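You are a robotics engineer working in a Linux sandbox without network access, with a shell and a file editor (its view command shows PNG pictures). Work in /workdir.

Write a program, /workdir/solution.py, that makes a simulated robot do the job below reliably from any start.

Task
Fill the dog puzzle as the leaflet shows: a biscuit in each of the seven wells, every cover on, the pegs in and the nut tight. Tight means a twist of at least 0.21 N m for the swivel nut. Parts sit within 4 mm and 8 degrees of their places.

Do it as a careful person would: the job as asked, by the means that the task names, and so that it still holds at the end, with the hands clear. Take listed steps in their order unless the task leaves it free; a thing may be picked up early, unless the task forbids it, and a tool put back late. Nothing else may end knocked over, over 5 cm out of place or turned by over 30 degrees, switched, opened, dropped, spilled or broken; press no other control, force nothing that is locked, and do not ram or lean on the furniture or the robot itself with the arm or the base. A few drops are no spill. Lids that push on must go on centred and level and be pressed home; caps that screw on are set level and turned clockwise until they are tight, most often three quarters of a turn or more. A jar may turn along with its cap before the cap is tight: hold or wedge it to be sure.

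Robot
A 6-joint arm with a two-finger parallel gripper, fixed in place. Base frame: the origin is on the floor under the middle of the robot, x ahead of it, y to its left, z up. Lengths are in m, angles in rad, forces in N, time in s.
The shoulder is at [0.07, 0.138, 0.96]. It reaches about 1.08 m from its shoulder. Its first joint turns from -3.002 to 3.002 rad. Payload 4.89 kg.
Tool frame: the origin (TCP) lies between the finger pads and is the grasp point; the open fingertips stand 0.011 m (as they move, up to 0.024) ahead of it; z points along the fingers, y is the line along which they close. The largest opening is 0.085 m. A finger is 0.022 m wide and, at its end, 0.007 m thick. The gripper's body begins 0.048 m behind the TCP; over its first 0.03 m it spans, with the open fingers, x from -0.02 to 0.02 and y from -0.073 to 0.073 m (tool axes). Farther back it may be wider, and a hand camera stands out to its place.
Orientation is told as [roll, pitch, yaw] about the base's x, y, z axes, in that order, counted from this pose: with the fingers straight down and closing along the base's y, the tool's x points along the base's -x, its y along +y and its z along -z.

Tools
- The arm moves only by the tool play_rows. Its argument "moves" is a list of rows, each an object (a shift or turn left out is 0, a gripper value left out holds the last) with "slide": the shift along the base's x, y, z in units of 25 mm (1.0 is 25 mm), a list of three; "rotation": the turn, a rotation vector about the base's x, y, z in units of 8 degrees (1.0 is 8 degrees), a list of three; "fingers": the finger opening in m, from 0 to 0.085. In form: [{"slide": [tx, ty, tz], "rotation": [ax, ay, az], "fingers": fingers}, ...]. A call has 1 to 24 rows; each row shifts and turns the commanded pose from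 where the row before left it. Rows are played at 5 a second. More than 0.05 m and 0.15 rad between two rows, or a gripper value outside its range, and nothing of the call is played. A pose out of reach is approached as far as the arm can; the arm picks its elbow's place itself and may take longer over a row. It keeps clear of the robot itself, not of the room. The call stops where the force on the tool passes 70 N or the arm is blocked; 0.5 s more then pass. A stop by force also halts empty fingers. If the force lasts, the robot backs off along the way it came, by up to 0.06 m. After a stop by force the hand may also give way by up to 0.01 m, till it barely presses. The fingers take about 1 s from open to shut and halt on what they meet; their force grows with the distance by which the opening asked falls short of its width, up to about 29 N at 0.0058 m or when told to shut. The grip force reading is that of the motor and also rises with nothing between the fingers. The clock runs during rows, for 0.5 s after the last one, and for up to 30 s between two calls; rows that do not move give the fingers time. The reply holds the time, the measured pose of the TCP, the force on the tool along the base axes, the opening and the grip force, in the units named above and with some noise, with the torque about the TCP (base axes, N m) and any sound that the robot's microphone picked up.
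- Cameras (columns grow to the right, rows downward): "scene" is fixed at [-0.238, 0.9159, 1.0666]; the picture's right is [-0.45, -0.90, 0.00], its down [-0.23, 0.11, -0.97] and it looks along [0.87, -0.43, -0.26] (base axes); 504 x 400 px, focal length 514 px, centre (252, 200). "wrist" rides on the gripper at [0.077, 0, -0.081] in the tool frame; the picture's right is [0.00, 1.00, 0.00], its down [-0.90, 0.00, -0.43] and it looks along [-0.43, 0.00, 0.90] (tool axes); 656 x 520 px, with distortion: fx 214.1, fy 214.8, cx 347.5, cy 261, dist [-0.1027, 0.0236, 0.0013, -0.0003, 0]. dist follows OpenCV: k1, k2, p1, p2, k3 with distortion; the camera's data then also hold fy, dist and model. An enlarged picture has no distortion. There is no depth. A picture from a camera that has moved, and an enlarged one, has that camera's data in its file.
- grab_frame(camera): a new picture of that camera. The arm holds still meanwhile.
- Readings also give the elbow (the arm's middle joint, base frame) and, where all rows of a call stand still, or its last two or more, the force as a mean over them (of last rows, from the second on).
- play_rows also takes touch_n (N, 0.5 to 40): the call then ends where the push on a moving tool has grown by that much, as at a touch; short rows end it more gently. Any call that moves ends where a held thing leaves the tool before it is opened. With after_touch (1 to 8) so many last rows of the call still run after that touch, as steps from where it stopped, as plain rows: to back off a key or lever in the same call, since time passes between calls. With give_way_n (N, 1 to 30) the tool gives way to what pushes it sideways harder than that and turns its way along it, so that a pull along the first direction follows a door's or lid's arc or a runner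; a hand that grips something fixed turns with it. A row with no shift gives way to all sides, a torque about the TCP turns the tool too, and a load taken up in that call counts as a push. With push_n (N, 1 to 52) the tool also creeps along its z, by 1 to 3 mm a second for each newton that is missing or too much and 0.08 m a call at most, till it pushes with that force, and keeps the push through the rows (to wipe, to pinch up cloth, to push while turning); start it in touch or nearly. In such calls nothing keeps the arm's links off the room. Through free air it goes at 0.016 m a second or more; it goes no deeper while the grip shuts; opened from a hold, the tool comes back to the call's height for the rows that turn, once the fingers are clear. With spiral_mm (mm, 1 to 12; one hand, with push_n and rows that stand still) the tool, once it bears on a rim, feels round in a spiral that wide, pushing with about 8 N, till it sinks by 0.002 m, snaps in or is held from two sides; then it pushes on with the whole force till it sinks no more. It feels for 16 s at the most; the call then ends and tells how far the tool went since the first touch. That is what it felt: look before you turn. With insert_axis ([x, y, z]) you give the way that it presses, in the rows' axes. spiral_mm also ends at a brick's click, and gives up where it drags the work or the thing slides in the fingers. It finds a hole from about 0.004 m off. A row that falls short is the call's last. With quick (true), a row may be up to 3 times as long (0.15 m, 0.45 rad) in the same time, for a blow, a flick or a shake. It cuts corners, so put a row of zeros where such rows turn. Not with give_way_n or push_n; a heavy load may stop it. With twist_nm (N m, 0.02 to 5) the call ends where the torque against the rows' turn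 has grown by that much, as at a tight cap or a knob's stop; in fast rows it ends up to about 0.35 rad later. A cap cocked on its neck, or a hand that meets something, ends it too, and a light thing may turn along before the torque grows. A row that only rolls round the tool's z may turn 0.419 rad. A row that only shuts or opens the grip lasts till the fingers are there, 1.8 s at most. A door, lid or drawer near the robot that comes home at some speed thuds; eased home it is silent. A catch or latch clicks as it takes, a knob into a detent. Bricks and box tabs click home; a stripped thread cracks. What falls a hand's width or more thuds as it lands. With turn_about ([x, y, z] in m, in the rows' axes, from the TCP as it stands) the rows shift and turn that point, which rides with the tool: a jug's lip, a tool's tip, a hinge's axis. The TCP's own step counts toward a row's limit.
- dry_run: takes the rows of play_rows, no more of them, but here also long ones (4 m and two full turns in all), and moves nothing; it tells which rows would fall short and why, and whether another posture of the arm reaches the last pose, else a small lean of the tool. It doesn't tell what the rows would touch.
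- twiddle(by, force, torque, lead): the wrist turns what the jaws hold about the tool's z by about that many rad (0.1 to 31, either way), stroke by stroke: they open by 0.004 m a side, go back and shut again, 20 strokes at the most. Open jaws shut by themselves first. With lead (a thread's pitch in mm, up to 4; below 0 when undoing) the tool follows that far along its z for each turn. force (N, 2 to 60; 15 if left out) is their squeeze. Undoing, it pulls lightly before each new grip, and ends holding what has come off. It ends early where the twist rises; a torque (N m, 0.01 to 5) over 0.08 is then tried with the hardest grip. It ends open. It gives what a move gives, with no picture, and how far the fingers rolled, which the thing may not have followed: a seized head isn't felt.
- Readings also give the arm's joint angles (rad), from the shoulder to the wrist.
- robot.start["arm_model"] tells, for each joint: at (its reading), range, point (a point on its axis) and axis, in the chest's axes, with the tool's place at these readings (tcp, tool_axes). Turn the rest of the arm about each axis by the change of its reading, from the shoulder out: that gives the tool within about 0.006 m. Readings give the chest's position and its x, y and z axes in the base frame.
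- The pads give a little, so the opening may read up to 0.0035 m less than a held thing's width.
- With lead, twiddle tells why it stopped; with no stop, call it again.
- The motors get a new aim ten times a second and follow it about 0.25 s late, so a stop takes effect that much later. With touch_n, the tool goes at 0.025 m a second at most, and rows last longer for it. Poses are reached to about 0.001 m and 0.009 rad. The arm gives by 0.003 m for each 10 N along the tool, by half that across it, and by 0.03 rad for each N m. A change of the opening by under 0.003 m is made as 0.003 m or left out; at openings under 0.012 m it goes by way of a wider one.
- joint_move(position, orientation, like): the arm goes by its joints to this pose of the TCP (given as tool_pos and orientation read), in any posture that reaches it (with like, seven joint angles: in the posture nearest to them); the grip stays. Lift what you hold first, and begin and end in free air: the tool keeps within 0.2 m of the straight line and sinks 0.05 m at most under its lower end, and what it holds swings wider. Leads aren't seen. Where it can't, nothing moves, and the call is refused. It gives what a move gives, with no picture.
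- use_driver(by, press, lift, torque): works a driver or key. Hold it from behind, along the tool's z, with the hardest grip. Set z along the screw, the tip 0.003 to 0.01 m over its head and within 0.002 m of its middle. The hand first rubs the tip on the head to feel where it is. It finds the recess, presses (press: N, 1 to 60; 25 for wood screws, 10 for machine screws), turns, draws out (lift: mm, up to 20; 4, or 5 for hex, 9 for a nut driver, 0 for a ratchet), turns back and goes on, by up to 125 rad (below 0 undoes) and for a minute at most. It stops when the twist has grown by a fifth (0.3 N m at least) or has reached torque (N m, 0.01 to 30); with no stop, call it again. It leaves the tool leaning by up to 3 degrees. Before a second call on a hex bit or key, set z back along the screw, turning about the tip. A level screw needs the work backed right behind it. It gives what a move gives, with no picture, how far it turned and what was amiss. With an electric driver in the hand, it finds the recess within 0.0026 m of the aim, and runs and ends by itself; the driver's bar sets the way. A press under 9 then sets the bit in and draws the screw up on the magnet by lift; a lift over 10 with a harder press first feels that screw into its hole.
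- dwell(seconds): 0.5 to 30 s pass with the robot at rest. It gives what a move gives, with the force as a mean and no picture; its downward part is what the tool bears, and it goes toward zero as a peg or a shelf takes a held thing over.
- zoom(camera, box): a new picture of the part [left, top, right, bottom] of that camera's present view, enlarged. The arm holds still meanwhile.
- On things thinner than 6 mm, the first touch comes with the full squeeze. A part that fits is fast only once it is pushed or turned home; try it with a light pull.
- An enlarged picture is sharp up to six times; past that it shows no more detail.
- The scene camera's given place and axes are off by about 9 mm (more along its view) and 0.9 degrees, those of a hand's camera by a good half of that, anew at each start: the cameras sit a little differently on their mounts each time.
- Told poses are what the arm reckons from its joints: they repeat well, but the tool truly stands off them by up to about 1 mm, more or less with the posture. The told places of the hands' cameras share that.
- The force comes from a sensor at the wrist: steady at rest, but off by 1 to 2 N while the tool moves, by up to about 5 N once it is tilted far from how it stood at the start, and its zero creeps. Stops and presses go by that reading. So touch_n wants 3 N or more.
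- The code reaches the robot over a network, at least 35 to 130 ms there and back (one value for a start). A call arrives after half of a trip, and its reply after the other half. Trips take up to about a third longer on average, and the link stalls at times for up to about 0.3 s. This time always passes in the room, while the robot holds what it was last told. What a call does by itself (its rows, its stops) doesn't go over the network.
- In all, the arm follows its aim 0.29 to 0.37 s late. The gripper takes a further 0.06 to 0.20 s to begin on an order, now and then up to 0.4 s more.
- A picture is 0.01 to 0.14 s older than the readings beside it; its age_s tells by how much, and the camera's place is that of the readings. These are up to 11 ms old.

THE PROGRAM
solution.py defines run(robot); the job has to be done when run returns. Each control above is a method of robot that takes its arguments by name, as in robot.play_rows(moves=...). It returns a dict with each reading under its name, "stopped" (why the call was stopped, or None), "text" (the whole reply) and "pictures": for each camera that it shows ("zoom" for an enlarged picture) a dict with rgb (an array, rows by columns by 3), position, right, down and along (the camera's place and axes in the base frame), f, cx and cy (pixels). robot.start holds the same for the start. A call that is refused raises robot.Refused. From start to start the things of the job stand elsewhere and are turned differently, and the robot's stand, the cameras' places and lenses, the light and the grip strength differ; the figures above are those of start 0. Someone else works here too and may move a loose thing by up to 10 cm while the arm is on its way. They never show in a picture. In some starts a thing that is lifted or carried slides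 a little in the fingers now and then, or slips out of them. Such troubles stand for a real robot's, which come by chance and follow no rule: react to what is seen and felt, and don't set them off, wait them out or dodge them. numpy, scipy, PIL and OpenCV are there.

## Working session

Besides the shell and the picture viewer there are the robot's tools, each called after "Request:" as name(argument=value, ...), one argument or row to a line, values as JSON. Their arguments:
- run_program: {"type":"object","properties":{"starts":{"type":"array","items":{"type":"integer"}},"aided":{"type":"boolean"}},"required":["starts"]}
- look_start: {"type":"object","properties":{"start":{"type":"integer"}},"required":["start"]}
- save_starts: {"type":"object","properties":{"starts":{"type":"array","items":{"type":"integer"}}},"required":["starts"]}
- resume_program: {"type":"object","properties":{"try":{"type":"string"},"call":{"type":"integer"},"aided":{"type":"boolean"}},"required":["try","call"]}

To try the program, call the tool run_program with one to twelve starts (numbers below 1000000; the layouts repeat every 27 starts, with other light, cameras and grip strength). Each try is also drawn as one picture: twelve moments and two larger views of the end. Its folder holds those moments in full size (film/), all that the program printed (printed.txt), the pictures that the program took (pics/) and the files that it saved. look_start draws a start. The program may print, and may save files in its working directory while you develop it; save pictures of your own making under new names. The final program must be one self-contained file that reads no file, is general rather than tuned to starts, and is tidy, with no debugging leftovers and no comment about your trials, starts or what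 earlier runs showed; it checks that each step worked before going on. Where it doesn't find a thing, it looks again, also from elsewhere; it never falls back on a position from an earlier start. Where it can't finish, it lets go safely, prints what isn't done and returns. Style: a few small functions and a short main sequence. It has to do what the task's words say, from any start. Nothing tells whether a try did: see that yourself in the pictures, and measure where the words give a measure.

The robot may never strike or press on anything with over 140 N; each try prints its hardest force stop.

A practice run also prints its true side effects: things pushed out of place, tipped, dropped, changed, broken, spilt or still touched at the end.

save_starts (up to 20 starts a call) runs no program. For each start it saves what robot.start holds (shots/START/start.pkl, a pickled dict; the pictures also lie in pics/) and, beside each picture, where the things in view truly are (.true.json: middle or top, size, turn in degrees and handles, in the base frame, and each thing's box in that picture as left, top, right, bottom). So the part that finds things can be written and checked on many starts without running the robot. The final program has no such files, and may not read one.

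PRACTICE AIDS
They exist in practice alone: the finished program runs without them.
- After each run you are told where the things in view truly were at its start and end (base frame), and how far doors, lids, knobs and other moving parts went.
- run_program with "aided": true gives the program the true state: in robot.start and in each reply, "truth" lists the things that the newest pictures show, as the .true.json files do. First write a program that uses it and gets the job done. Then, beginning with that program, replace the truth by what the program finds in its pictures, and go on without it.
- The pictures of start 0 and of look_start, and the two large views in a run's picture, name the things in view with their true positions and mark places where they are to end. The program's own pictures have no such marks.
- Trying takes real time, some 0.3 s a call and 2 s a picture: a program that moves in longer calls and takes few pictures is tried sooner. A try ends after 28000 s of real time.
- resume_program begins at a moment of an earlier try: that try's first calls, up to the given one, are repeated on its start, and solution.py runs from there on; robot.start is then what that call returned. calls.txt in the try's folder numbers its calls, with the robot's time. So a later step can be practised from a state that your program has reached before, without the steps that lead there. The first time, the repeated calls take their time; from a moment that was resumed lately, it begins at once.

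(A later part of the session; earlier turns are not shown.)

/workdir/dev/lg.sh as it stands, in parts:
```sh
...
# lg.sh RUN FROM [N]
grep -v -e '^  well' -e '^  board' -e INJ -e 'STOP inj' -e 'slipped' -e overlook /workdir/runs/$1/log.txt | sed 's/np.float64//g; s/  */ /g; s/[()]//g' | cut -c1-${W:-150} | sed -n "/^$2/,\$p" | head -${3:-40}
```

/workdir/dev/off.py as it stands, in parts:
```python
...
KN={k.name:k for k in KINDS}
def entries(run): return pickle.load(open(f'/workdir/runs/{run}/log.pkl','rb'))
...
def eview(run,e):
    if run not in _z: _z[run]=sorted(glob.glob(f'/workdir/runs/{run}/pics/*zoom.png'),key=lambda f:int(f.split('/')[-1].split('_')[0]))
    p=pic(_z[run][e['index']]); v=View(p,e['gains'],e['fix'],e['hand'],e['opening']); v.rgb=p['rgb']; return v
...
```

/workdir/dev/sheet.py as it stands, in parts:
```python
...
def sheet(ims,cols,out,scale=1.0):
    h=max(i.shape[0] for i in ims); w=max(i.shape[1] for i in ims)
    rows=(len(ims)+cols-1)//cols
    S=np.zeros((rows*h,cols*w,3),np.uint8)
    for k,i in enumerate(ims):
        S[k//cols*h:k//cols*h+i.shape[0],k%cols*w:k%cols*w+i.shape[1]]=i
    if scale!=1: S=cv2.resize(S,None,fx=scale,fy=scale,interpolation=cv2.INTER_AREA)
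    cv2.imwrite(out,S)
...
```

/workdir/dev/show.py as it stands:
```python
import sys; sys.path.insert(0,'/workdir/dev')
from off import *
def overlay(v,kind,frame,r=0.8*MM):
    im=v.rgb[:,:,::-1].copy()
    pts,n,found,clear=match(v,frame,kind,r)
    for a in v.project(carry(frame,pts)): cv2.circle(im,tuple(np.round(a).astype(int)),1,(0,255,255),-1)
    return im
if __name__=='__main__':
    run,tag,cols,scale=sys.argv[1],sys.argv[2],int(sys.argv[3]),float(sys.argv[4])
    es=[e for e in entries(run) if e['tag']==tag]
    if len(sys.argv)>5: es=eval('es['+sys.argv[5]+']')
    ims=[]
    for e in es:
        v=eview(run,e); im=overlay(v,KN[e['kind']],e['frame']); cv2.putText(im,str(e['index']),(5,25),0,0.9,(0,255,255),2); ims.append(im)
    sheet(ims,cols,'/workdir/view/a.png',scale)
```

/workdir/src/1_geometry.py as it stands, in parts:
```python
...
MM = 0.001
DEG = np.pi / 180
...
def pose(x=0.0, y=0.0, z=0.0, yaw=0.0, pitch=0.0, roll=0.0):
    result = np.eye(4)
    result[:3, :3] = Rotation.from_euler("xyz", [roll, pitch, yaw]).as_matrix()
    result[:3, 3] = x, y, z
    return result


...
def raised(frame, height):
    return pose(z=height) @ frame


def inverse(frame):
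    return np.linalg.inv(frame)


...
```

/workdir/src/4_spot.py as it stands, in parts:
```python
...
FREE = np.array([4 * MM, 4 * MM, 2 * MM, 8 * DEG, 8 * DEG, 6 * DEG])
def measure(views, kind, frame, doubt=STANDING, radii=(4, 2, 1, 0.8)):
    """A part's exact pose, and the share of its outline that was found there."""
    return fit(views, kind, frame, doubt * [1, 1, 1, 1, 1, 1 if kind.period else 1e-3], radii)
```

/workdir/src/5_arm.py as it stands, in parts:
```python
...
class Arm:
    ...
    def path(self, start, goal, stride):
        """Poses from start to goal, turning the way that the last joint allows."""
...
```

Request:
run_program(
  starts=[28,30,31,32,33,35,36,37,41,42,44,46],
)

```text
start 28: the program ran to its end; ended at 755 s after 355 calls; force stops 0; side effects: none; picture: runs/017_start28/film.png
truly, at the start (base frame, m): dog puzzle board middle [0.599, 0.511, 0.765], turned -41.0 degrees; dog biscuit middle [0.329, 0.849, 0.749], turned -25.0 degrees; dog biscuit middle [0.367, 0.81, 0.749], turned -5.0 degrees; dog biscuit middle [0.405, 0.772, 0.749], turned 15.0 degrees; dog biscuit middle [0.443, 0.733, 0.749], turned 35.0 degrees; dog biscuit middle [0.386, 0.867, 0.749], turned 55.0 degrees; dog biscuit middle [0.424, 0.828, 0.749], turned 75.0 degrees; dog biscuit middle [0.462, 0.79, 0.749], turned 95.0 degrees; puzzle slider middle [0.999, 0.385, 0.755], turned -138.0 degrees; puzzle slider middle [0.932, 0.223, 0.755], turned 34.0 degrees; swivel bone middle [0.351, 0.614, 0.745], turned 50.0 degrees; locking peg middle [0.825, 0.361, 0.762], turned 127.0 degrees; locking peg middle [0.739, 0.162, 0.762], turned 139.0 degrees; locking peg middle [0.846, 0.054, 0.762], turned 166.0 degrees; round lid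 middle [0.801, 0.553, 0.757], turned 62.0 degrees; square lid middle [0.727, 0.633, 0.757], turned 115.0 degrees
truly, at the end (base frame, m): dog puzzle board middle [0.599, 0.512, 0.765], turned -41.0 degrees; puzzle slider middle [0.527, 0.492, 0.782], turned -41.0 degrees; puzzle slider middle [0.589, 0.438, 0.782], turned 139.0 degrees; swivel bone middle [0.573, 0.589, 0.772], turned -42.0 degrees; locking peg middle [0.618, 0.414, 0.771], turned 71.0 degrees; locking peg middle [0.5, 0.517, 0.771], turned 95.0 degrees; locking peg middle [0.525, 0.631, 0.781], turned -146.0 degrees; round lid middle [0.679, 0.527, 0.778], turned 66.0 degrees; square lid middle [0.671, 0.458, 0.778], turned 139.0 degrees; hexagonal lid middle [0.738, 0.475, 0.778], turned -41.0 degrees; swivel nut middle [0.573, 0.588, 0.785], turned -175.0 degrees; peg holder middle [0.889, 0.369, 0.749], turned -45.0 degrees; puzzle leaflet middle [0.906, 0.752, 0.873], turned -31.0 degrees; small baking sheet middle [0.405, 0.81, 0.744], turned -45.0 degrees
The puzzle is filled and closed.

start 30: the program ran to its end; ended at 1102 s after 550 calls; force stops 0; side effects: none; picture: runs/017_start30/film.png
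truly, at the start (base frame, m): dog puzzle board middle [0.494, 0.584, 0.765], turned -136.0 degrees; dog biscuit middle [0.299, 0.89, 0.749], turned -28.0 degrees; dog biscuit middle [0.335, 0.85, 0.749], turned -8.0 degrees; dog biscuit middle [0.372, 0.81, 0.749], turned 12.0 degrees; dog biscuit middle [0.408, 0.77, 0.749], turned 32.0 degrees; dog biscuit middle [0.357, 0.906, 0.749], turned 52.0 degrees; dog biscuit middle [0.393, 0.866, 0.749], turned 72.0 degrees; dog biscuit middle [0.429, 0.826, 0.749], turned 92.0 degrees; puzzle slider middle [0.561, 0.413, 0.755], turned 167.0 degrees; puzzle slider middle [0.647, 0.467, 0.755], turned 40.0 degrees; swivel bone middle [0.28, 0.662, 0.745], turned -17.0 degrees; locking peg middle [0.922, 0.557, 0.762], turned 35.0 degrees; locking peg middle [0.801, 0.221, 0.762], turned -72.0 degrees; locking peg middle [0.633, 0.371, 0.762], turned -37.0 degrees; round lid middle [0.702, 0.242, 0.757], turned -75.0 degrees; square lid middle [0.537, 0.322, 0.757], turned -93.0 degrees
truly, at the end (base frame, m): dog puzzle board middle [0.494, 0.584, 0.765], turned -137.0 degrees; puzzle slider middle [0.481, 0.657, 0.782], turned -137.0 degrees; puzzle slider middle [0.421, 0.601, 0.782], turned 43.0 degrees; swivel bone middle [0.572, 0.604, 0.772], turned -137.0 degrees; locking peg middle [0.508, 0.683, 0.771], turned 48.0 degrees; locking peg middle [0.619, 0.647, 0.781], turned 133.0 degrees; locking peg middle [0.395, 0.575, 0.771], turned -8.0 degrees; round lid middle [0.502, 0.503, 0.778], turned -37.0 degrees; square lid middle [0.433, 0.518, 0.778], turned -46.0 degrees; hexagonal lid middle [0.445, 0.45, 0.778], turned -135.0 degrees; swivel nut middle [0.572, 0.603, 0.785], turned -62.0 degrees; puzzle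 leaflet middle [0.758, 0.816, 0.873], turned -33.0 degrees; small baking sheet middle [0.374, 0.848, 0.744], turned -48.0 degrees; peg holder middle [0.819, 0.369, 0.749], turned -45.0 degrees
biscuit 2: the fingers did not close on the biscuit
peg 3: the peg slipped out of the fingers
peg 3: the peg slipped out of the fingers
nut: the nut slipped out of the fingers
round lid: the round lid is not in its place
The puzzle is filled and closed.

start 31: the program ran to its end; ended at 718 s after 347 calls; force stops 0; side effects: none; picture: runs/017_start31/film.png
truly, at the start (base frame, m): dog puzzle board middle [0.54, 0.455, 0.765], turned -126.0 degrees; dog biscuit middle [0.293, 0.804, 0.749], turned -27.0 degrees; dog biscuit middle [0.33, 0.765, 0.749], turned -7.0 degrees; dog biscuit middle [0.367, 0.725, 0.749], turned 13.0 degrees; dog biscuit middle [0.404, 0.686, 0.749], turned 33.0 degrees; dog biscuit middle [0.35, 0.821, 0.749], turned 53.0 degrees; dog biscuit middle [0.387, 0.781, 0.749], turned 73.0 degrees; dog biscuit middle [0.424, 0.742, 0.749], turned 93.0 degrees; puzzle slider middle [0.757, 0.239, 0.755], turned -55.0 degrees; puzzle slider middle [0.64, 0.206, 0.755], turned 35.0 degrees; swivel bone middle [0.213, 0.623, 0.745], turned 151.0 degrees; locking peg middle [0.584, 0.263, 0.762], turned 179.0 degrees; locking peg middle [0.856, 0.145, 0.762], turned -89.0 degrees; locking peg middle [0.927, 0.196, 0.762], turned 7.0 degrees; round lid middle [0.811, 0.412, 0.757], turned -93.0 degrees; square lid middle [0.771, 0.142, 0.757], turned 153.0 degrees
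truly, at the end (base frame, m): dog puzzle board middle [0.54, 0.455, 0.765], turned -126.0 degrees; puzzle slider middle [0.514, 0.525, 0.782], turned 54.0 degrees; puzzle slider middle [0.466, 0.459, 0.782], turned 54.0 degrees; swivel bone middle [0.614, 0.488, 0.772], turned -126.0 degrees; locking peg middle [0.443, 0.429, 0.771], turned -138.0 degrees; locking peg middle [0.652, 0.539, 0.781], turned -30.0 degrees; locking peg middle [0.537, 0.555, 0.771], turned 46.0 degrees; round lid middle [0.562, 0.377, 0.778], turned -84.0 degrees; square lid middle [0.492, 0.38, 0.778], turned 144.0 degrees; hexagonal lid middle [0.516, 0.314, 0.778], turned -7.0 degrees; swivel nut middle [0.614, 0.488, 0.785], turned 43.0 degrees; puzzle leaflet middle [0.803, 0.719, 0.873], turned -58.0 degrees; peg holder middle [0.819, 0.298, 0.749], turned -45.0 degrees; small baking sheet middle [0.368, 0.764, 0.744], turned -47.0 degrees
biscuit 6: the fingers did not close on the biscuit
The puzzle is filled and closed.

start 32: the program ran to its end; ended at 738 s after 378 calls; force stops 0; side effects: none; picture: runs/017_start32/film.png
truly, at the start (base frame, m): dog puzzle board middle [0.446, 0.544, 0.765], turned -46.0 degrees; dog biscuit middle [0.173, 0.851, 0.749], turned -12.0 degrees; dog biscuit middle [0.219, 0.823, 0.749], turned 8.0 degrees; dog biscuit middle [0.265, 0.795, 0.749], turned 28.0 degrees; dog biscuit middle [0.311, 0.767, 0.749], turned 48.0 degrees; dog biscuit middle [0.224, 0.882, 0.749], turned 68.0 degrees; dog biscuit middle [0.27, 0.854, 0.749], turned 88.0 degrees; dog biscuit middle [0.316, 0.826, 0.749], turned 108.0 degrees; puzzle slider middle [0.316, 0.453, 0.755], turned 37.0 degrees; puzzle slider middle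 [0.648, 0.571, 0.755], turned 8.0 degrees; swivel bone middle [0.13, 0.69, 0.745], turned 117.0 degrees; locking peg middle [0.854, 0.493, 0.762], turned -32.0 degrees; locking peg middle [0.369, 0.427, 0.762], turned -124.0 degrees; locking peg middle [0.727, 0.249, 0.762], turned -154.0 degrees; round lid middle [0.501, 0.738, 0.757], turned -108.0 degrees; square lid middle [0.663, 0.222, 0.757], turned 127.0 degrees
truly, at the end (base frame, m): dog puzzle board middle [0.445, 0.543, 0.765], turned -45.0 degrees; puzzle slider middle [0.372, 0.529, 0.782], turned -45.0 degrees; puzzle slider middle [0.429, 0.47, 0.782], turned -45.0 degrees; swivel bone middle [0.424, 0.62, 0.772], turned -45.0 degrees; locking peg middle [0.379, 0.666, 0.781], turned -3.0 degrees; locking peg middle [0.456, 0.444, 0.771], turned 145.0 degrees; locking peg middle [0.346, 0.555, 0.771], turned -33.0 degrees; round lid middle [0.525, 0.552, 0.778], turned -108.0 degrees; square lid middle [0.512, 0.483, 0.778], turned 135.0 degrees; hexagonal lid middle [0.581, 0.497, 0.778], turned -166.0 degrees; swivel nut middle [0.424, 0.621, 0.785], turned 59.0 degrees; peg holder middle [0.713, 0.404, 0.749], turned -45.0 degrees; puzzle leaflet middle [0.578, 0.889, 0.873], turned -48.0 degrees; small baking sheet middle [0.256, 0.832, 0.744], turned -32.0 degrees
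biscuit 4: the fingers did not close on the biscuit
The puzzle is filled and closed.

start 33: the program ran to its end; ended at 785 s after 378 calls; force stops 0; side effects: none; picture: runs/017_start33/film.png
truly, at the start (base frame, m): dog puzzle board middle [0.595, 0.574, 0.765], turned -39.0 degrees; dog biscuit middle [0.338, 0.877, 0.749], turned -28.0 degrees; dog biscuit middle [0.373, 0.836, 0.749], turned -8.0 degrees; dog biscuit middle [0.409, 0.796, 0.749], turned 12.0 degrees; dog biscuit middle [0.445, 0.756, 0.749], turned 32.0 degrees; dog biscuit middle [0.395, 0.892, 0.749], turned 52.0 degrees; dog biscuit middle [0.431, 0.851, 0.749], turned 72.0 degrees; dog biscuit middle [0.467, 0.811, 0.749], turned 92.0 degrees; puzzle slider middle [0.538, 0.382, 0.755], turned -172.0 degrees; puzzle slider middle [0.785, 0.327, 0.755], turned -126.0 degrees; swivel bone middle [0.245, 0.728, 0.745], turned 156.0 degrees; locking peg middle [0.753, 0.629, 0.762], turned 166.0 degrees; locking peg middle [0.682, 0.254, 0.762], turned 18.0 degrees; locking peg middle [0.887, 0.502, 0.762], turned -170.0 degrees; round lid middle [0.408, 0.518, 0.757], turned 154.0 degrees; square lid middle [0.691, 0.336, 0.757], turned 111.0 degrees
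truly, at the end (base frame, m): dog puzzle board middle [0.595, 0.574, 0.765], turned -39.0 degrees; puzzle slider middle [0.587, 0.5, 0.782], turned 141.0 degrees; puzzle slider middle [0.524, 0.552, 0.782], turned -39.0 degrees; swivel bone middle [0.565, 0.65, 0.772], turned -39.0 degrees; locking peg middle [0.616, 0.477, 0.771], turned -83.0 degrees; locking peg middle [0.495, 0.575, 0.771], turned -33.0 degrees; locking peg middle [0.515, 0.69, 0.781], turned -149.0 degrees; round lid middle [0.674, 0.592, 0.778], turned 146.0 degrees; square lid middle [0.667, 0.523, 0.778], turned 141.0 degrees; hexagonal lid middle [0.734, 0.544, 0.778], turned -39.0 degrees; swivel nut middle [0.565, 0.649, 0.785], turned 25.0 degrees; puzzle leaflet middle [0.762, 0.86, 0.873], turned -54.0 degrees; peg holder middle [0.854, 0.404, 0.749], turned -45.0 degrees; small baking sheet middle [0.411, 0.834, 0.744], turned -48.0 degrees
biscuit 4: the fingers did not close on the biscuit
The puzzle is filled and closed.

start 35: the program ran to its end; ended at 753 s after 350 calls; force stops 0; side effects: none; picture: runs/017_start35/film.png
truly, at the start (base frame, m): dog puzzle board middle [0.606, 0.531, 0.765], turned -36.0 degrees; dog biscuit middle [0.313, 0.839, 0.749], turned -47.0 degrees; dog biscuit middle [0.334, 0.789, 0.749], turned -27.0 degrees; dog biscuit middle [0.355, 0.739, 0.749], turned -7.0 degrees; dog biscuit middle [0.375, 0.689, 0.749], turned 13.0 degrees; dog biscuit middle [0.372, 0.834, 0.749], turned 33.0 degrees; dog biscuit middle [0.393, 0.785, 0.749], turned 53.0 degrees; dog biscuit middle [0.414, 0.735, 0.749], turned 73.0 degrees; puzzle slider middle [0.888, 0.452, 0.755], turned -179.0 degrees; puzzle slider middle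 [1.016, 0.344, 0.755], turned -19.0 degrees; swivel bone middle [0.268, 0.612, 0.745], turned 142.0 degrees; locking peg middle [0.93, 0.366, 0.762], turned -65.0 degrees; locking peg middle [0.567, 0.296, 0.762], turned -6.0 degrees; locking peg middle [0.762, 0.358, 0.762], turned 31.0 degrees; round lid middle [0.677, 0.284, 0.757], turned 24.0 degrees; square lid middle [0.51, 0.347, 0.757], turned 105.0 degrees
truly, at the end (base frame, m): dog puzzle board middle [0.606, 0.531, 0.765], turned -36.0 degrees; puzzle slider middle [0.603, 0.456, 0.782], turned 144.0 degrees; puzzle slider middle [0.536, 0.504, 0.782], turned -36.0 degrees; swivel bone middle [0.573, 0.605, 0.772], turned -36.0 degrees; locking peg middle [0.522, 0.642, 0.781], turned -41.0 degrees; locking peg middle [0.506, 0.527, 0.771], turned -58.0 degrees; locking peg middle [0.633, 0.434, 0.771], turned -21.0 degrees; round lid middle [0.684, 0.553, 0.778], turned 48.0 degrees; square lid middle [0.681, 0.483, 0.778], turned 143.0 degrees; hexagonal lid middle [0.747, 0.506, 0.778], turned -37.0 degrees; swivel nut middle [0.573, 0.604, 0.785], turned -97.0 degrees; puzzle leaflet middle [0.78, 0.73, 0.873], turned -41.0 degrees; peg holder middle [0.854, 0.334, 0.749], turned -45.0 degrees; small baking sheet middle [0.369, 0.775, 0.744], turned -67.0 degrees
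The puzzle is filled and closed.

start 36: the program ran to its end; ended at 798 s after 397 calls; force stops 0; side effects: none; picture: runs/017_start36/film.png
truly, at the start (base frame, m): dog puzzle board middle [0.392, 0.519, 0.765], turned 48.0 degrees; dog biscuit middle [0.151, 0.765, 0.749], turned -19.0 degrees; dog biscuit middle [0.193, 0.731, 0.749], turned 1.0 degrees; dog biscuit middle [0.235, 0.697, 0.749], turned 21.0 degrees; dog biscuit middle [0.277, 0.663, 0.749], turned 41.0 degrees; dog biscuit middle [0.206, 0.79, 0.749], turned 61.0 degrees; dog biscuit middle [0.248, 0.756, 0.749], turned 81.0 degrees; dog biscuit middle [0.29, 0.722, 0.749], turned 101.0 degrees; puzzle slider middle [0.813, 0.263, 0.755], turned 61.0 degrees; puzzle slider middle [0.493, 0.333, 0.755], turned -131.0 degrees; swivel bone middle [0.075, 0.589, 0.745], turned -82.0 degrees; locking peg middle [0.559, 0.395, 0.762], turned 82.0 degrees; locking peg middle [0.584, 0.483, 0.762], turned -92.0 degrees; locking peg middle [0.562, 0.094, 0.762], turned 143.0 degrees; round lid middle [0.707, 0.135, 0.757], turned -121.0 degrees; square lid middle [0.684, 0.429, 0.757], turned 162.0 degrees
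truly, at the end (base frame, m): dog puzzle board middle [0.392, 0.519, 0.765], turned 48.0 degrees; puzzle slider middle [0.41, 0.447, 0.782], turned 48.0 degrees; puzzle slider middle [0.465, 0.508, 0.782], turned -132.0 degrees; swivel bone middle [0.315, 0.494, 0.772], turned 48.0 degrees; locking peg middle [0.49, 0.536, 0.771], turned 100.0 degrees; locking peg middle [0.386, 0.419, 0.771], turned -73.0 degrees; locking peg middle [0.272, 0.446, 0.781], turned 177.0 degrees; round lid middle [0.377, 0.599, 0.778], turned -71.0 degrees; square lid middle [0.446, 0.589, 0.778], turned -131.0 degrees; hexagonal lid middle [0.428, 0.657, 0.778], turned 49.0 degrees; swivel nut middle [0.315, 0.493, 0.785], turned -130.0 degrees; puzzle leaflet middle [0.653, 0.72, 0.873], turned -51.0 degrees; small baking sheet middle [0.231, 0.735, 0.744], turned -39.0 degrees; peg holder middle [0.677, 0.298, 0.749], turned -45.0 degrees
biscuit 3: the fingers met something on their way down
The puzzle is filled and closed.

start 37: the program ran to its end; ended at 754 s after 373 calls; force stops 0; side effects: none; picture: runs/017_start37/film.png
truly, at the start (base frame, m): dog puzzle board middle [0.559, 0.523, 0.765], turned 51.0 degrees; dog biscuit middle [0.317, 0.863, 0.749], turned -42.0 degrees; dog biscuit middle [0.342, 0.815, 0.749], turned -22.0 degrees; dog biscuit middle [0.367, 0.768, 0.749], turned -2.0 degrees; dog biscuit middle [0.392, 0.72, 0.749], turned 18.0 degrees; dog biscuit middle [0.376, 0.864, 0.749], turned 38.0 degrees; dog biscuit middle [0.401, 0.816, 0.749], turned 58.0 degrees; dog biscuit middle [0.426, 0.768, 0.749], turned 78.0 degrees; puzzle slider middle [0.884, 0.508, 0.755], turned -141.0 degrees; puzzle slider middle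 [0.582, 0.27, 0.755], turned 154.0 degrees; swivel bone middle [0.306, 0.587, 0.745], turned 121.0 degrees; locking peg middle [0.835, 0.165, 0.762], turned -95.0 degrees; locking peg middle [0.857, 0.427, 0.762], turned 60.0 degrees; locking peg middle [0.893, 0.159, 0.762], turned -147.0 degrees; round lid middle [0.685, 0.18, 0.757], turned 128.0 degrees; square lid middle [0.728, 0.376, 0.757], turned -134.0 degrees
truly, at the end (base frame, m): dog puzzle board middle [0.558, 0.523, 0.765], turned 51.0 degrees; puzzle slider middle [0.581, 0.452, 0.782], turned -129.0 degrees; puzzle slider middle [0.632, 0.516, 0.782], turned -129.0 degrees; swivel bone middle [0.483, 0.493, 0.772], turned 51.0 degrees; locking peg middle [0.557, 0.422, 0.771], turned -44.0 degrees; locking peg middle [0.655, 0.545, 0.771], turned -158.0 degrees; locking peg middle [0.444, 0.443, 0.781], turned -111.0 degrees; round lid middle [0.539, 0.602, 0.778], turned 164.0 degrees; square lid middle [0.608, 0.596, 0.778], turned -129.0 degrees; hexagonal lid middle [0.588, 0.662, 0.778], turned 111.0 degrees; swivel nut middle [0.483, 0.493, 0.785], turned 84.0 degrees; puzzle leaflet middle [0.693, 0.822, 0.873], turned -46.0 degrees; peg holder middle [0.819, 0.369, 0.749], turned -45.0 degrees; small baking sheet middle [0.378, 0.804, 0.744], turned -62.0 degrees
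bone: the fingers met something on their way down
The puzzle is filled and closed.

start 41: the program ran to its end; ended at 733 s after 347 calls; force stops 0; side effects: none; picture: runs/017_start41/film.png
truly, at the start (base frame, m): dog puzzle board middle [0.478, 0.51, 0.765], turned -40.0 degrees; dog biscuit middle [0.202, 0.832, 0.749], turned -35.0 degrees; dog biscuit middle [0.233, 0.788, 0.749], turned -15.0 degrees; dog biscuit middle [0.264, 0.744, 0.749], turned 5.0 degrees; dog biscuit middle [0.295, 0.7, 0.749], turned 25.0 degrees; dog biscuit middle [0.261, 0.84, 0.749], turned 45.0 degrees; dog biscuit middle [0.292, 0.796, 0.749], turned 65.0 degrees; dog biscuit middle [0.323, 0.752, 0.749], turned 85.0 degrees; puzzle slider middle [0.831, 0.424, 0.755], turned -72.0 degrees; puzzle slider middle [0.539, 0.262, 0.755], turned 2.0 degrees; swivel bone middle [0.148, 0.702, 0.745], turned -43.0 degrees; locking peg middle [0.748, 0.55, 0.762], turned -172.0 degrees; locking peg middle [0.619, 0.103, 0.762], turned 28.0 degrees; locking peg middle [0.605, 0.327, 0.762], turned 3.0 degrees; round lid middle [0.452, 0.311, 0.757], turned -148.0 degrees; square lid middle [0.352, 0.393, 0.757], turned -52.0 degrees
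truly, at the end (base frame, m): dog puzzle board middle [0.478, 0.51, 0.765], turned -40.0 degrees; puzzle slider middle [0.406, 0.489, 0.782], turned -40.0 degrees; puzzle slider middle [0.47, 0.436, 0.782], turned -39.0 degrees; swivel bone middle [0.449, 0.586, 0.772], turned -40.0 degrees; locking peg middle [0.378, 0.513, 0.771], turned 119.0 degrees; locking peg middle [0.4, 0.627, 0.781], turned 79.0 degrees; locking peg middle [0.499, 0.413, 0.771], turned -52.0 degrees; round lid middle [0.557, 0.528, 0.778], turned -143.0 degrees; square lid middle [0.55, 0.458, 0.778], turned -40.0 degrees; hexagonal lid middle [0.617, 0.478, 0.778], turned -39.0 degrees; swivel nut middle [0.449, 0.586, 0.785], turned -130.0 degrees; puzzle leaflet middle [0.635, 0.811, 0.873], turned -25.0 degrees; peg holder middle [0.748, 0.369, 0.749], turned -45.0 degrees; small baking sheet middle [0.271, 0.781, 0.744], turned -55.0 degrees
The puzzle is filled and closed.

start 42: the program ran to its end; ended at 732 s after 347 calls; force stops 0; side effects: none; picture: runs/017_start42/film.png
truly, at the start (base frame, m): dog puzzle board middle [0.466, 0.588, 0.765], turned -33.0 degrees; dog biscuit middle [0.164, 0.919, 0.749], turned -37.0 degrees; dog biscuit middle [0.193, 0.873, 0.749], turned -17.0 degrees; dog biscuit middle [0.222, 0.828, 0.749], turned 3.0 degrees; dog biscuit middle [0.251, 0.782, 0.749], turned 23.0 degrees; dog biscuit middle [0.223, 0.924, 0.749], turned 43.0 degrees; dog biscuit middle [0.252, 0.879, 0.749], turned 63.0 degrees; dog biscuit middle [0.281, 0.834, 0.749], turned 83.0 degrees; puzzle slider middle [0.266, 0.523, 0.755], turned 51.0 degrees; puzzle slider middle [0.65, 0.214, 0.755], turned 167.0 degrees; swivel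 bone middle [0.117, 0.764, 0.745], turned -43.0 degrees; locking peg middle [0.786, 0.187, 0.762], turned -162.0 degrees; locking peg middle [0.499, 0.305, 0.762], turned 83.0 degrees; locking peg middle [0.661, 0.369, 0.762], turned 67.0 degrees; round lid middle [0.521, 0.22, 0.757], turned 84.0 degrees; square lid middle [0.766, 0.275, 0.757], turned 164.0 degrees
truly, at the end (base frame, m): dog puzzle board middle [0.466, 0.588, 0.765], turned -33.0 degrees; puzzle slider middle [0.467, 0.513, 0.782], turned -33.0 degrees; puzzle slider middle [0.398, 0.558, 0.782], turned 147.0 degrees; swivel bone middle [0.43, 0.66, 0.772], turned -33.0 degrees; locking peg middle [0.375, 0.695, 0.781], turned -105.0 degrees; locking peg middle [0.499, 0.493, 0.771], turned 35.0 degrees; locking peg middle [0.367, 0.579, 0.771], turned 19.0 degrees; round lid middle [0.543, 0.615, 0.778], turned 111.0 degrees; square lid middle [0.544, 0.545, 0.778], turned 148.0 degrees; hexagonal lid middle [0.609, 0.572, 0.778], turned -33.0 degrees; swivel nut middle [0.429, 0.66, 0.785], turned -17.0 degrees; puzzle leaflet middle [0.635, 0.868, 0.873], turned -36.0 degrees; peg holder middle [0.713, 0.405, 0.749], turned -45.0 degrees; small baking sheet middle [0.23, 0.865, 0.744], turned -57.0 degrees
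The puzzle is filled and closed.

start 44: the program ran to its end; ended at 766 s after 380 calls; force stops 0; side effects: none; picture: runs/017_start44/film.png
truly, at the start (base frame, m): dog puzzle board middle [0.526, 0.565, 0.765], turned -45.0 degrees; dog biscuit middle [0.305, 0.901, 0.749], turned -26.0 degrees; dog biscuit middle [0.342, 0.862, 0.749], turned -6.0 degrees; dog biscuit middle [0.38, 0.823, 0.749], turned 14.0 degrees; dog biscuit middle [0.417, 0.784, 0.749], turned 34.0 degrees; dog biscuit middle [0.361, 0.918, 0.749], turned 54.0 degrees; dog biscuit middle [0.399, 0.88, 0.749], turned 74.0 degrees; dog biscuit middle [0.437, 0.841, 0.749], turned 94.0 degrees; puzzle slider middle [0.382, 0.489, 0.755], turned -86.0 degrees; puzzle slider middle [0.698, 0.348, 0.755], turned -23.0 degrees; swivel bone middle [0.269, 0.714, 0.745], turned -147.0 degrees; locking peg middle [0.664, 0.42, 0.762], turned 42.0 degrees; locking peg middle [0.789, 0.506, 0.762], turned -46.0 degrees; locking peg middle [0.625, 0.3, 0.762], turned 162.0 degrees; round lid middle [0.428, 0.417, 0.757], turned -157.0 degrees; square lid middle [0.92, 0.43, 0.757], turned 133.0 degrees
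truly, at the end (base frame, m): dog puzzle board middle [0.525, 0.564, 0.765], turned -45.0 degrees; puzzle slider middle [0.511, 0.491, 0.782], turned -45.0 degrees; puzzle slider middle [0.452, 0.549, 0.782], turned -45.0 degrees; swivel bone middle [0.503, 0.642, 0.772], turned -44.0 degrees; locking peg middle [0.538, 0.465, 0.771], turned -33.0 degrees; locking peg middle [0.458, 0.687, 0.781], turned -30.0 degrees; locking peg middle [0.426, 0.575, 0.771], turned -78.0 degrees; round lid middle [0.606, 0.574, 0.778], turned -156.0 degrees; square lid middle [0.593, 0.505, 0.778], turned 135.0 degrees; hexagonal lid middle [0.662, 0.52, 0.778], turned 135.0 degrees; swivel nut middle [0.504, 0.642, 0.785], turned -106.0 degrees; puzzle leaflet middle [0.764, 0.781, 0.873], turned -50.0 degrees; peg holder middle [0.783, 0.404, 0.749], turned -45.0 degrees; small baking sheet middle [0.38, 0.861, 0.744], turned -46.0 degrees
slider 1: the fingers did not close on the slider
The puzzle is filled and closed.

start 46: the program ran to its end; ended at 881 s after 415 calls; force stops 0; side effects: none; picture: runs/017_start46/film.png
truly, at the start (base frame, m): dog puzzle board middle [0.556, 0.477, 0.765], turned 132.0 degrees; dog biscuit middle [0.211, 0.821, 0.749], turned -44.0 degrees; dog biscuit middle [0.234, 0.772, 0.749], turned -24.0 degrees; dog biscuit middle [0.258, 0.724, 0.749], turned -4.0 degrees; dog biscuit middle [0.281, 0.675, 0.749], turned 16.0 degrees; dog biscuit middle [0.27, 0.82, 0.749], turned 36.0 degrees; dog biscuit middle [0.294, 0.771, 0.749], turned 56.0 degrees; dog biscuit middle [0.317, 0.722, 0.749], turned 76.0 degrees; puzzle slider middle [0.741, 0.273, 0.755], turned 77.0 degrees; puzzle slider middle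 [0.761, 0.165, 0.755], turned 121.0 degrees; swivel bone middle [0.292, 0.5, 0.745], turned 138.0 degrees; locking peg middle [0.736, 0.04, 0.762], turned 63.0 degrees; locking peg middle [0.664, 0.288, 0.762], turned -128.0 degrees; locking peg middle [0.82, 0.397, 0.762], turned 123.0 degrees; round lid middle [0.54, 0.24, 0.757], turned -115.0 degrees; square lid middle [0.825, 0.053, 0.757], turned 134.0 degrees
truly, at the end (base frame, m): dog puzzle board middle [0.555, 0.477, 0.765], turned 132.0 degrees; puzzle slider middle [0.574, 0.548, 0.782], turned 132.0 degrees; puzzle slider middle [0.629, 0.487, 0.782], turned 132.0 degrees; swivel bone middle [0.573, 0.398, 0.772], turned 132.0 degrees; locking peg middle [0.654, 0.46, 0.771], turned 167.0 degrees; locking peg middle [0.549, 0.577, 0.771], turned 169.0 degrees; locking peg middle [0.616, 0.351, 0.781], turned 135.0 degrees; round lid middle [0.474, 0.471, 0.778], turned -88.0 degrees; square lid middle [0.491, 0.538, 0.778], turned -138.0 degrees; hexagonal lid middle [0.422, 0.529, 0.778], turned -48.0 degrees; swivel nut middle [0.573, 0.398, 0.785], turned 29.0 degrees; puzzle leaflet middle [0.665, 0.751, 0.873], turned -33.0 degrees; peg holder middle [0.783, 0.334, 0.749], turned -45.0 degrees
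peg 2: the peg slipped out of the fingers
The puzzle is filled and closed.
```

```bash
cd /workdir; ls runs/017_start30 runs/017_start30/film | tr '\n' ' '; for s in 30 31 32 33 36 37 44 46; do echo "== $s"; sed 's/np.float64//g; s/  */ /g; s/[()]//g' runs/017_start$s/log.txt | grep -v -e '^ board' -e overlook -e '^ well' | grep -B3 -A2 SETBACK | cut -c1-125 | grep -v '^--' | head -$([ $s = 30 ] && echo 40 || echo 7); done
```

```text
runs/017_start30: calls.txt film film.png log.pkl log.txt pics printed.txt replies.pkl solution.py  runs/017_start30/film: 00_0s.png 01_47s.png 02_73s.png 03_117s.png 04_168s.png 05_232s.png 06_326s.png 07_407s.png 08_574s.png 09_874s.png 10_978s.png 11_1102s.png == 30
biscuit 2 174
 seen [0.2997 0.8915 0.744 ] -0. 0.95 0.92
 grip 21.2 0.1 [0.0875 0.2631 0.4938] roll 8.55 87.7 lean 4. 4. True
 SETBACK the fingers did not close on the biscuit
biscuit 2 197
 seen [0.3869 0.8563 0.7441] 0. 0.96 1.
 grip 17.7 38.2 [ 0.2202 -0.1637 -0.2319] roll -6.7 3.66 lean 0. 0. True
 STOP stopped in row 15: the held thing left the tool; the commanded pose is now the measured one
 LOST [0.647 0.5842 0.8719] 0. 28.6
 SETBACK the peg slipped out of the fingers
peg 3 469
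 placed peg 3 [2.49 3.52] -0. 0.29
 grip 17.7 38.6 [-0.0833 0.48 0.4577] roll 0.86 3.61 lean 0. 0. True
 STOP stopped in row 8: the held thing left the tool; the commanded pose is now the measured one
 LOST [0.4577 0.661 0.8726] 0. 28.
 SETBACK the peg slipped out of the fingers
peg 3 554
 placed peg 3 [3.42 3.65] -0. 0.23
 grip 28.7 38.4 [-0.4 -0.12 0. ] roll -1.44 3.8 lean 0. 0. True
 STOP stopped in row 12: the held thing left the tool; the commanded pose is now the measured one
 LOST [0.5766 0.5846 0.8443] 0. 31.5
 SETBACK the nut slipped out of the fingers
nut 696
 search [0.63, [1.032, 0.762, 0.748], 0.78, [0.579, 0.506, 0.757], 0.64, [0.756, 0.435, 0.757]]
 placed round lid [-3.09 0.4 ] 0. 0.35
 placed round lid [4.4 0.6] -0. 0.5
 placed round lid [ 4.51 -0.42] -0. 0.48
 SETBACK the round lid is not in its place
round lid 988
 placed round lid [4.26 0.81] -0. 0.84
== 31
biscuit 6 77
 seen [0.4233 0.7417 0.7437] -0. 0.75 0.92
 grip 20.5 0.1 [-0.02 0.25 -0.12] roll -9.56 -19.18 lean 0. 0. True
 SETBACK the fingers did not close on the biscuit
biscuit 6 91
 seen [0.3599 0.7392 0.7436] 0. 0.94 0.85
== 32
biscuit 4 159
 seen [0.2249 0.8821 0.7435] 0. 0.93 0.91
 grip 20.4 0. [ 0.353 -0.3772 0.0703] roll 4.18 43.35 lean 0. 0. True
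 SETBACK the fingers did not close on the biscuit
biscuit 4 173
 seen [0.2026 0.8199 0.7435] 0. 0.96 0.94
== 33
biscuit 4 171
 seen [0.4662 0.8109 0.7432] 0. 0.77 0.94
 grip 19.9 0.2 [-0.2115 0.0411 -0.5788] roll 5.11 -34.51 lean 0. 0. True
 SETBACK the fingers did not close on the biscuit
biscuit 4 185
 seen [0.431 0.8657 0.7431] -0. 0.96 0.98
== 36
 down [-0.6368 -0.2448 0.6469] [ 0.8 -1.2 0.5]
biscuit 3 102
 seen [0.1945 0.7309 0.7438] -0. 0.8 0.94
 SETBACK the fingers met something on their way down
biscuit 3 115
 seen [0.2123 0.7058 0.7437] -0. 0.93 0.92
== 37
 placed slider 2 [1.08 0.29] -0.09 1.
bone 290
 seen [0.3065 0.5863 0.7401] 121.3 0.96 0.93
 SETBACK the fingers met something on their way down
bone 304
 seen [0.3275 0.6556 0.74 ] 115.84 0.88 0.96
== 44
slider 1 207
 seen [0.3832 0.4887 0.7397] 94.44 0.98 1.
 grip 0. 18.8 [ 0.6192 -0.4035 -0.3873] roll -53.87 0.27 lean 0. 0. True
 SETBACK the fingers did not close on the slider
slider 1 220
 seen [0.3465 0.5348 0.7397] 94.36 0.98 0.99
== 46
 grip 17.7 33. [ 0.2248 -0.5046 0.0893] roll -6.76 -73.65 lean 4. 4. True
 STOP stopped in row 13: the held thing left the tool; the commanded pose is now the measured one
 LOST [0.679 0.3416 0.8719] 0. 24.1
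 SETBACK the peg slipped out of the fingers
peg 2 385
 placed peg 2 [ 2.57 -2.81] 0. 0.4
```

```bash
cd /workdir; sed 's/np.float64//g; s/  */ /g; s/[()]//g' runs/017_start30/log.txt | sed -n '/^nut/,$p' | cut -c1-170 | head -56
```

```text
nut 679
 seen [0.6375 0.3098 0.7407] -0. 0.98 0.99
 grip 28.7 38.4 [-0.4 -0.12 0. ] roll -1.44 3.8 lean 0. 0. True
 STOP stopped in row 12: the held thing left the tool; the commanded pose is now the measured one
 LOST [0.5766 0.5846 0.8443] 0. 31.5
 SETBACK the nut slipped out of the fingers
nut 696
 overlook [ 0.14 -0.18] 0.12 0.61
 search [0.63, [1.032, 0.762, 0.748], 0.78, [0.579, 0.506, 0.757], 0.64, [0.756, 0.435, 0.757]]
 seen [0.5695 0.5057 0.7651] -30. 0.67 0.31
 examined [0.5804 0.5022 0.7416] -116.84 0.63 0.74
 grip 29.6 38.8 [-0.7021 -0.6312 -0.3558] roll -75.05 3.9 lean 0.63 0. True
 held [ 0.49 0.75 -0. 0. 0. -0. 0.97] [ 1.33 0.77 -1.03 0.38 -1.65 0.01 0.97]
 board [-0.49 0.4 ] -0.04 0.99
 down [-0.3916 -0.1813 0.754 ] [-0.1 -0.6 0.2]
 press [-0.3916 -0.1813 0.754 ] [-1.6 -1.8 5.8]
 twiddle 18.5 7 None [-0.43 -0.3 -2.69] 44.4
 twiddle 15.71 6 None [-0.33 -0.8 -2.11] 44.4
 twiddle 3.58 4 the twist at the wrist rose to the torque asked for [ 0.1672 -0.7967 0.2182] 44.1
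 twiddle 0. 2 the twist at the wrist rose to the torque asked for [-0.1328 -0.9967 0.7127] 44.1
 placed nut [-0.4 0.79] -0. 0.98
round lid 930
 seen [0.7034 0.2428 0.7408] -0. 0.99 0.96
 grip 17.7 38.7 [-0.1667 0.2179 -0.5012] roll 5.54 6.68 lean 0. 0. True
 held [3.16 0.9 0. 0. 0. 0. 0.72] [-0.41 1.05 -0.55 1.17 0.24 -0. 0.82]
 board [ 0.3 -0.13] -0.09 0.96
 down [0.19 1.21 5.98] [-0.1 -0.8 -0.4]
 STOP stopped in row 6: it sank and bears again, or is held from two sides; the commanded pose is now the measured one
 SPIRAL [-0.21 2.61 4.88] [ 0.1 -1. -0.1]
 press [-0.21 2.61 4.88] [ 0.1 -1. -0.1]
 held [-0.62 0.35 -0. 0. 0. -0. 0.5 ] [-2.04 0.17 -7.03 0.72 15.3 0. 0.64]
 board [ 0.26 -0.63] -0.12 0.96
 down [-0.42 0.2 2.59] [-0.5 -0.8 -1.1]
 press [1.78 1.6 0.59] [ 1.6 1.5 13.8]
 placed round lid [-3.09 0.4 ] 0. 0.35
 board [-0.2 0.16] 0. 0.81
 placed round lid [4.4 0.6] -0. 0.5
 overlook [ 0.41 -0.09] 0.06 0.55
 board [-0.2 0.1] -0.13 0.73
 placed round lid [ 4.51 -0.42] -0. 0.48
 SETBACK the round lid is not in its place
round lid 988
 overlook [-0.04 -0.06] 0.16 0.55
 placed round lid [4.26 0.81] -0. 0.84
 search [0.94, [0.498, 0.501, 0.779]]
 seen [0.5012 0.5035 0.7679] -0. 0.94 0.37
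 examined [0.4973 0.4988 0.7672] 46.84 19.14 0.85
 grip 17.7 38.6 [ 0.546 0.1814 -0.7124] roll -5.7 6.51 lean 19.14 0. True
 held [ 0.14 0.83 -0. 0. -0. -0. 0.82] [ 0.5 1. -1.04 1.1 0.35 0. 0.91]
 board [0.18 0.16] -0.09 0.98
 down [ 0.17 -0.01 4.99] [-0.5 -0.3 -0.5]
 press [-0.2319 0.1858 0.6889] [-3.8 -2.6 13.5]
 placed round lid [-1.03 0.45] -0. 0.99
square lid 1036
 seen [0.5385 0.3223 0.7406] -2.52 0.99 0.97
 grip 17.7 38.4 [-0.2197 0.1606 -0.5487] roll -8.08 16.5 lean 0. 0. True
```

```bash
cd /workdir; cat > dev/t10.py <<'E'
import sys; sys.path.insert(0,'/workdir/dev')
from show import *
es=[e for e in entries('017_start30') if e['tag']=='held' and e['kind']=='round lid']
ims=[]
for e in es:
    v=eview('017_start30',e); k=KN[e['kind']]
    res=[]
    for dz,pitch in product((0,-5,-10),(0,-10,10,-20,20)):
        piv=pose(z=0.021)
        f0=raised(e['hand']@pose(z=-0.019)@pose(pitch=pitch*DEG)@pose(z=0.019)@inverse(e['hand'])@e['frame'],dz*MM)
        f,s=measure([v],k,f0,FREE)
        d=inverse(e['hand'])@f; d0=inverse(e['hand'])@e['frame']
        res.append((round(s,2),dz,pitch,np.round((d-d0)[:3,3]/MM,1).tolist(),np.round(Rotation.from_matrix((d@inverse(d0))[:3,:3]).as_rotvec()/DEG,1).tolist(),f))
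    res.sort(key=lambda r:-r[0])
    for r in res[:4]: print(r[:5])
    print()
    ims+= [overlay(v,k,e['frame']),overlay(v,k,res[0][5])]
sheet(ims[:4],2,'/workdir/view/a.png',0.8)
E
python3 dev/t10.py
```

```text
(np.float64(0.91), -5, 10, [-0.5, 1.1, -0.6], [1.1, 0.6, -0.1])
(np.float64(0.82), -5, 0, [-0.4, 1.1, -0.5], [1.2, 0.2, -0.0])
(np.float64(0.8), -5, -10, [6.9, 2.4, -5.6], [4.2, -5.4, 0.4])
(np.float64(0.74), 0, 10, [3.2, 0.9, -0.2], [0.4, 0.4, -0.0])

(np.float64(0.84), -10, 0, [0.0, 1.8, -10.1], [5.8, 13.1, 0.0])
(np.float64(0.83), -10, -10, [-0.6, 1.0, -10.0], [3.5, 14.7, 0.3])
(np.float64(0.75), -5, 10, [-1.0, 0.8, -9.7], [2.7, 15.6, -0.2])
(np.float64(0.73), -5, 20, [-4.2, 2.2, -7.6], [5.0, 22.4, -0.9])

(np.float64(0.91), -5, 0, [0.5, 1.0, -1.0], [1.1, 0.4, 0.0])
(np.float64(0.9), 0, 0, [0.4, 1.0, -0.4], [1.1, -0.6, 0.0])
(np.float64(0.9), 0, 20, [0.4, 1.0, -0.9], [1.0, 0.4, -0.2])
(np.float64(0.88), 0, 10, [0.4, 1.0, -0.6], [0.9, -0.3, -0.1])
```

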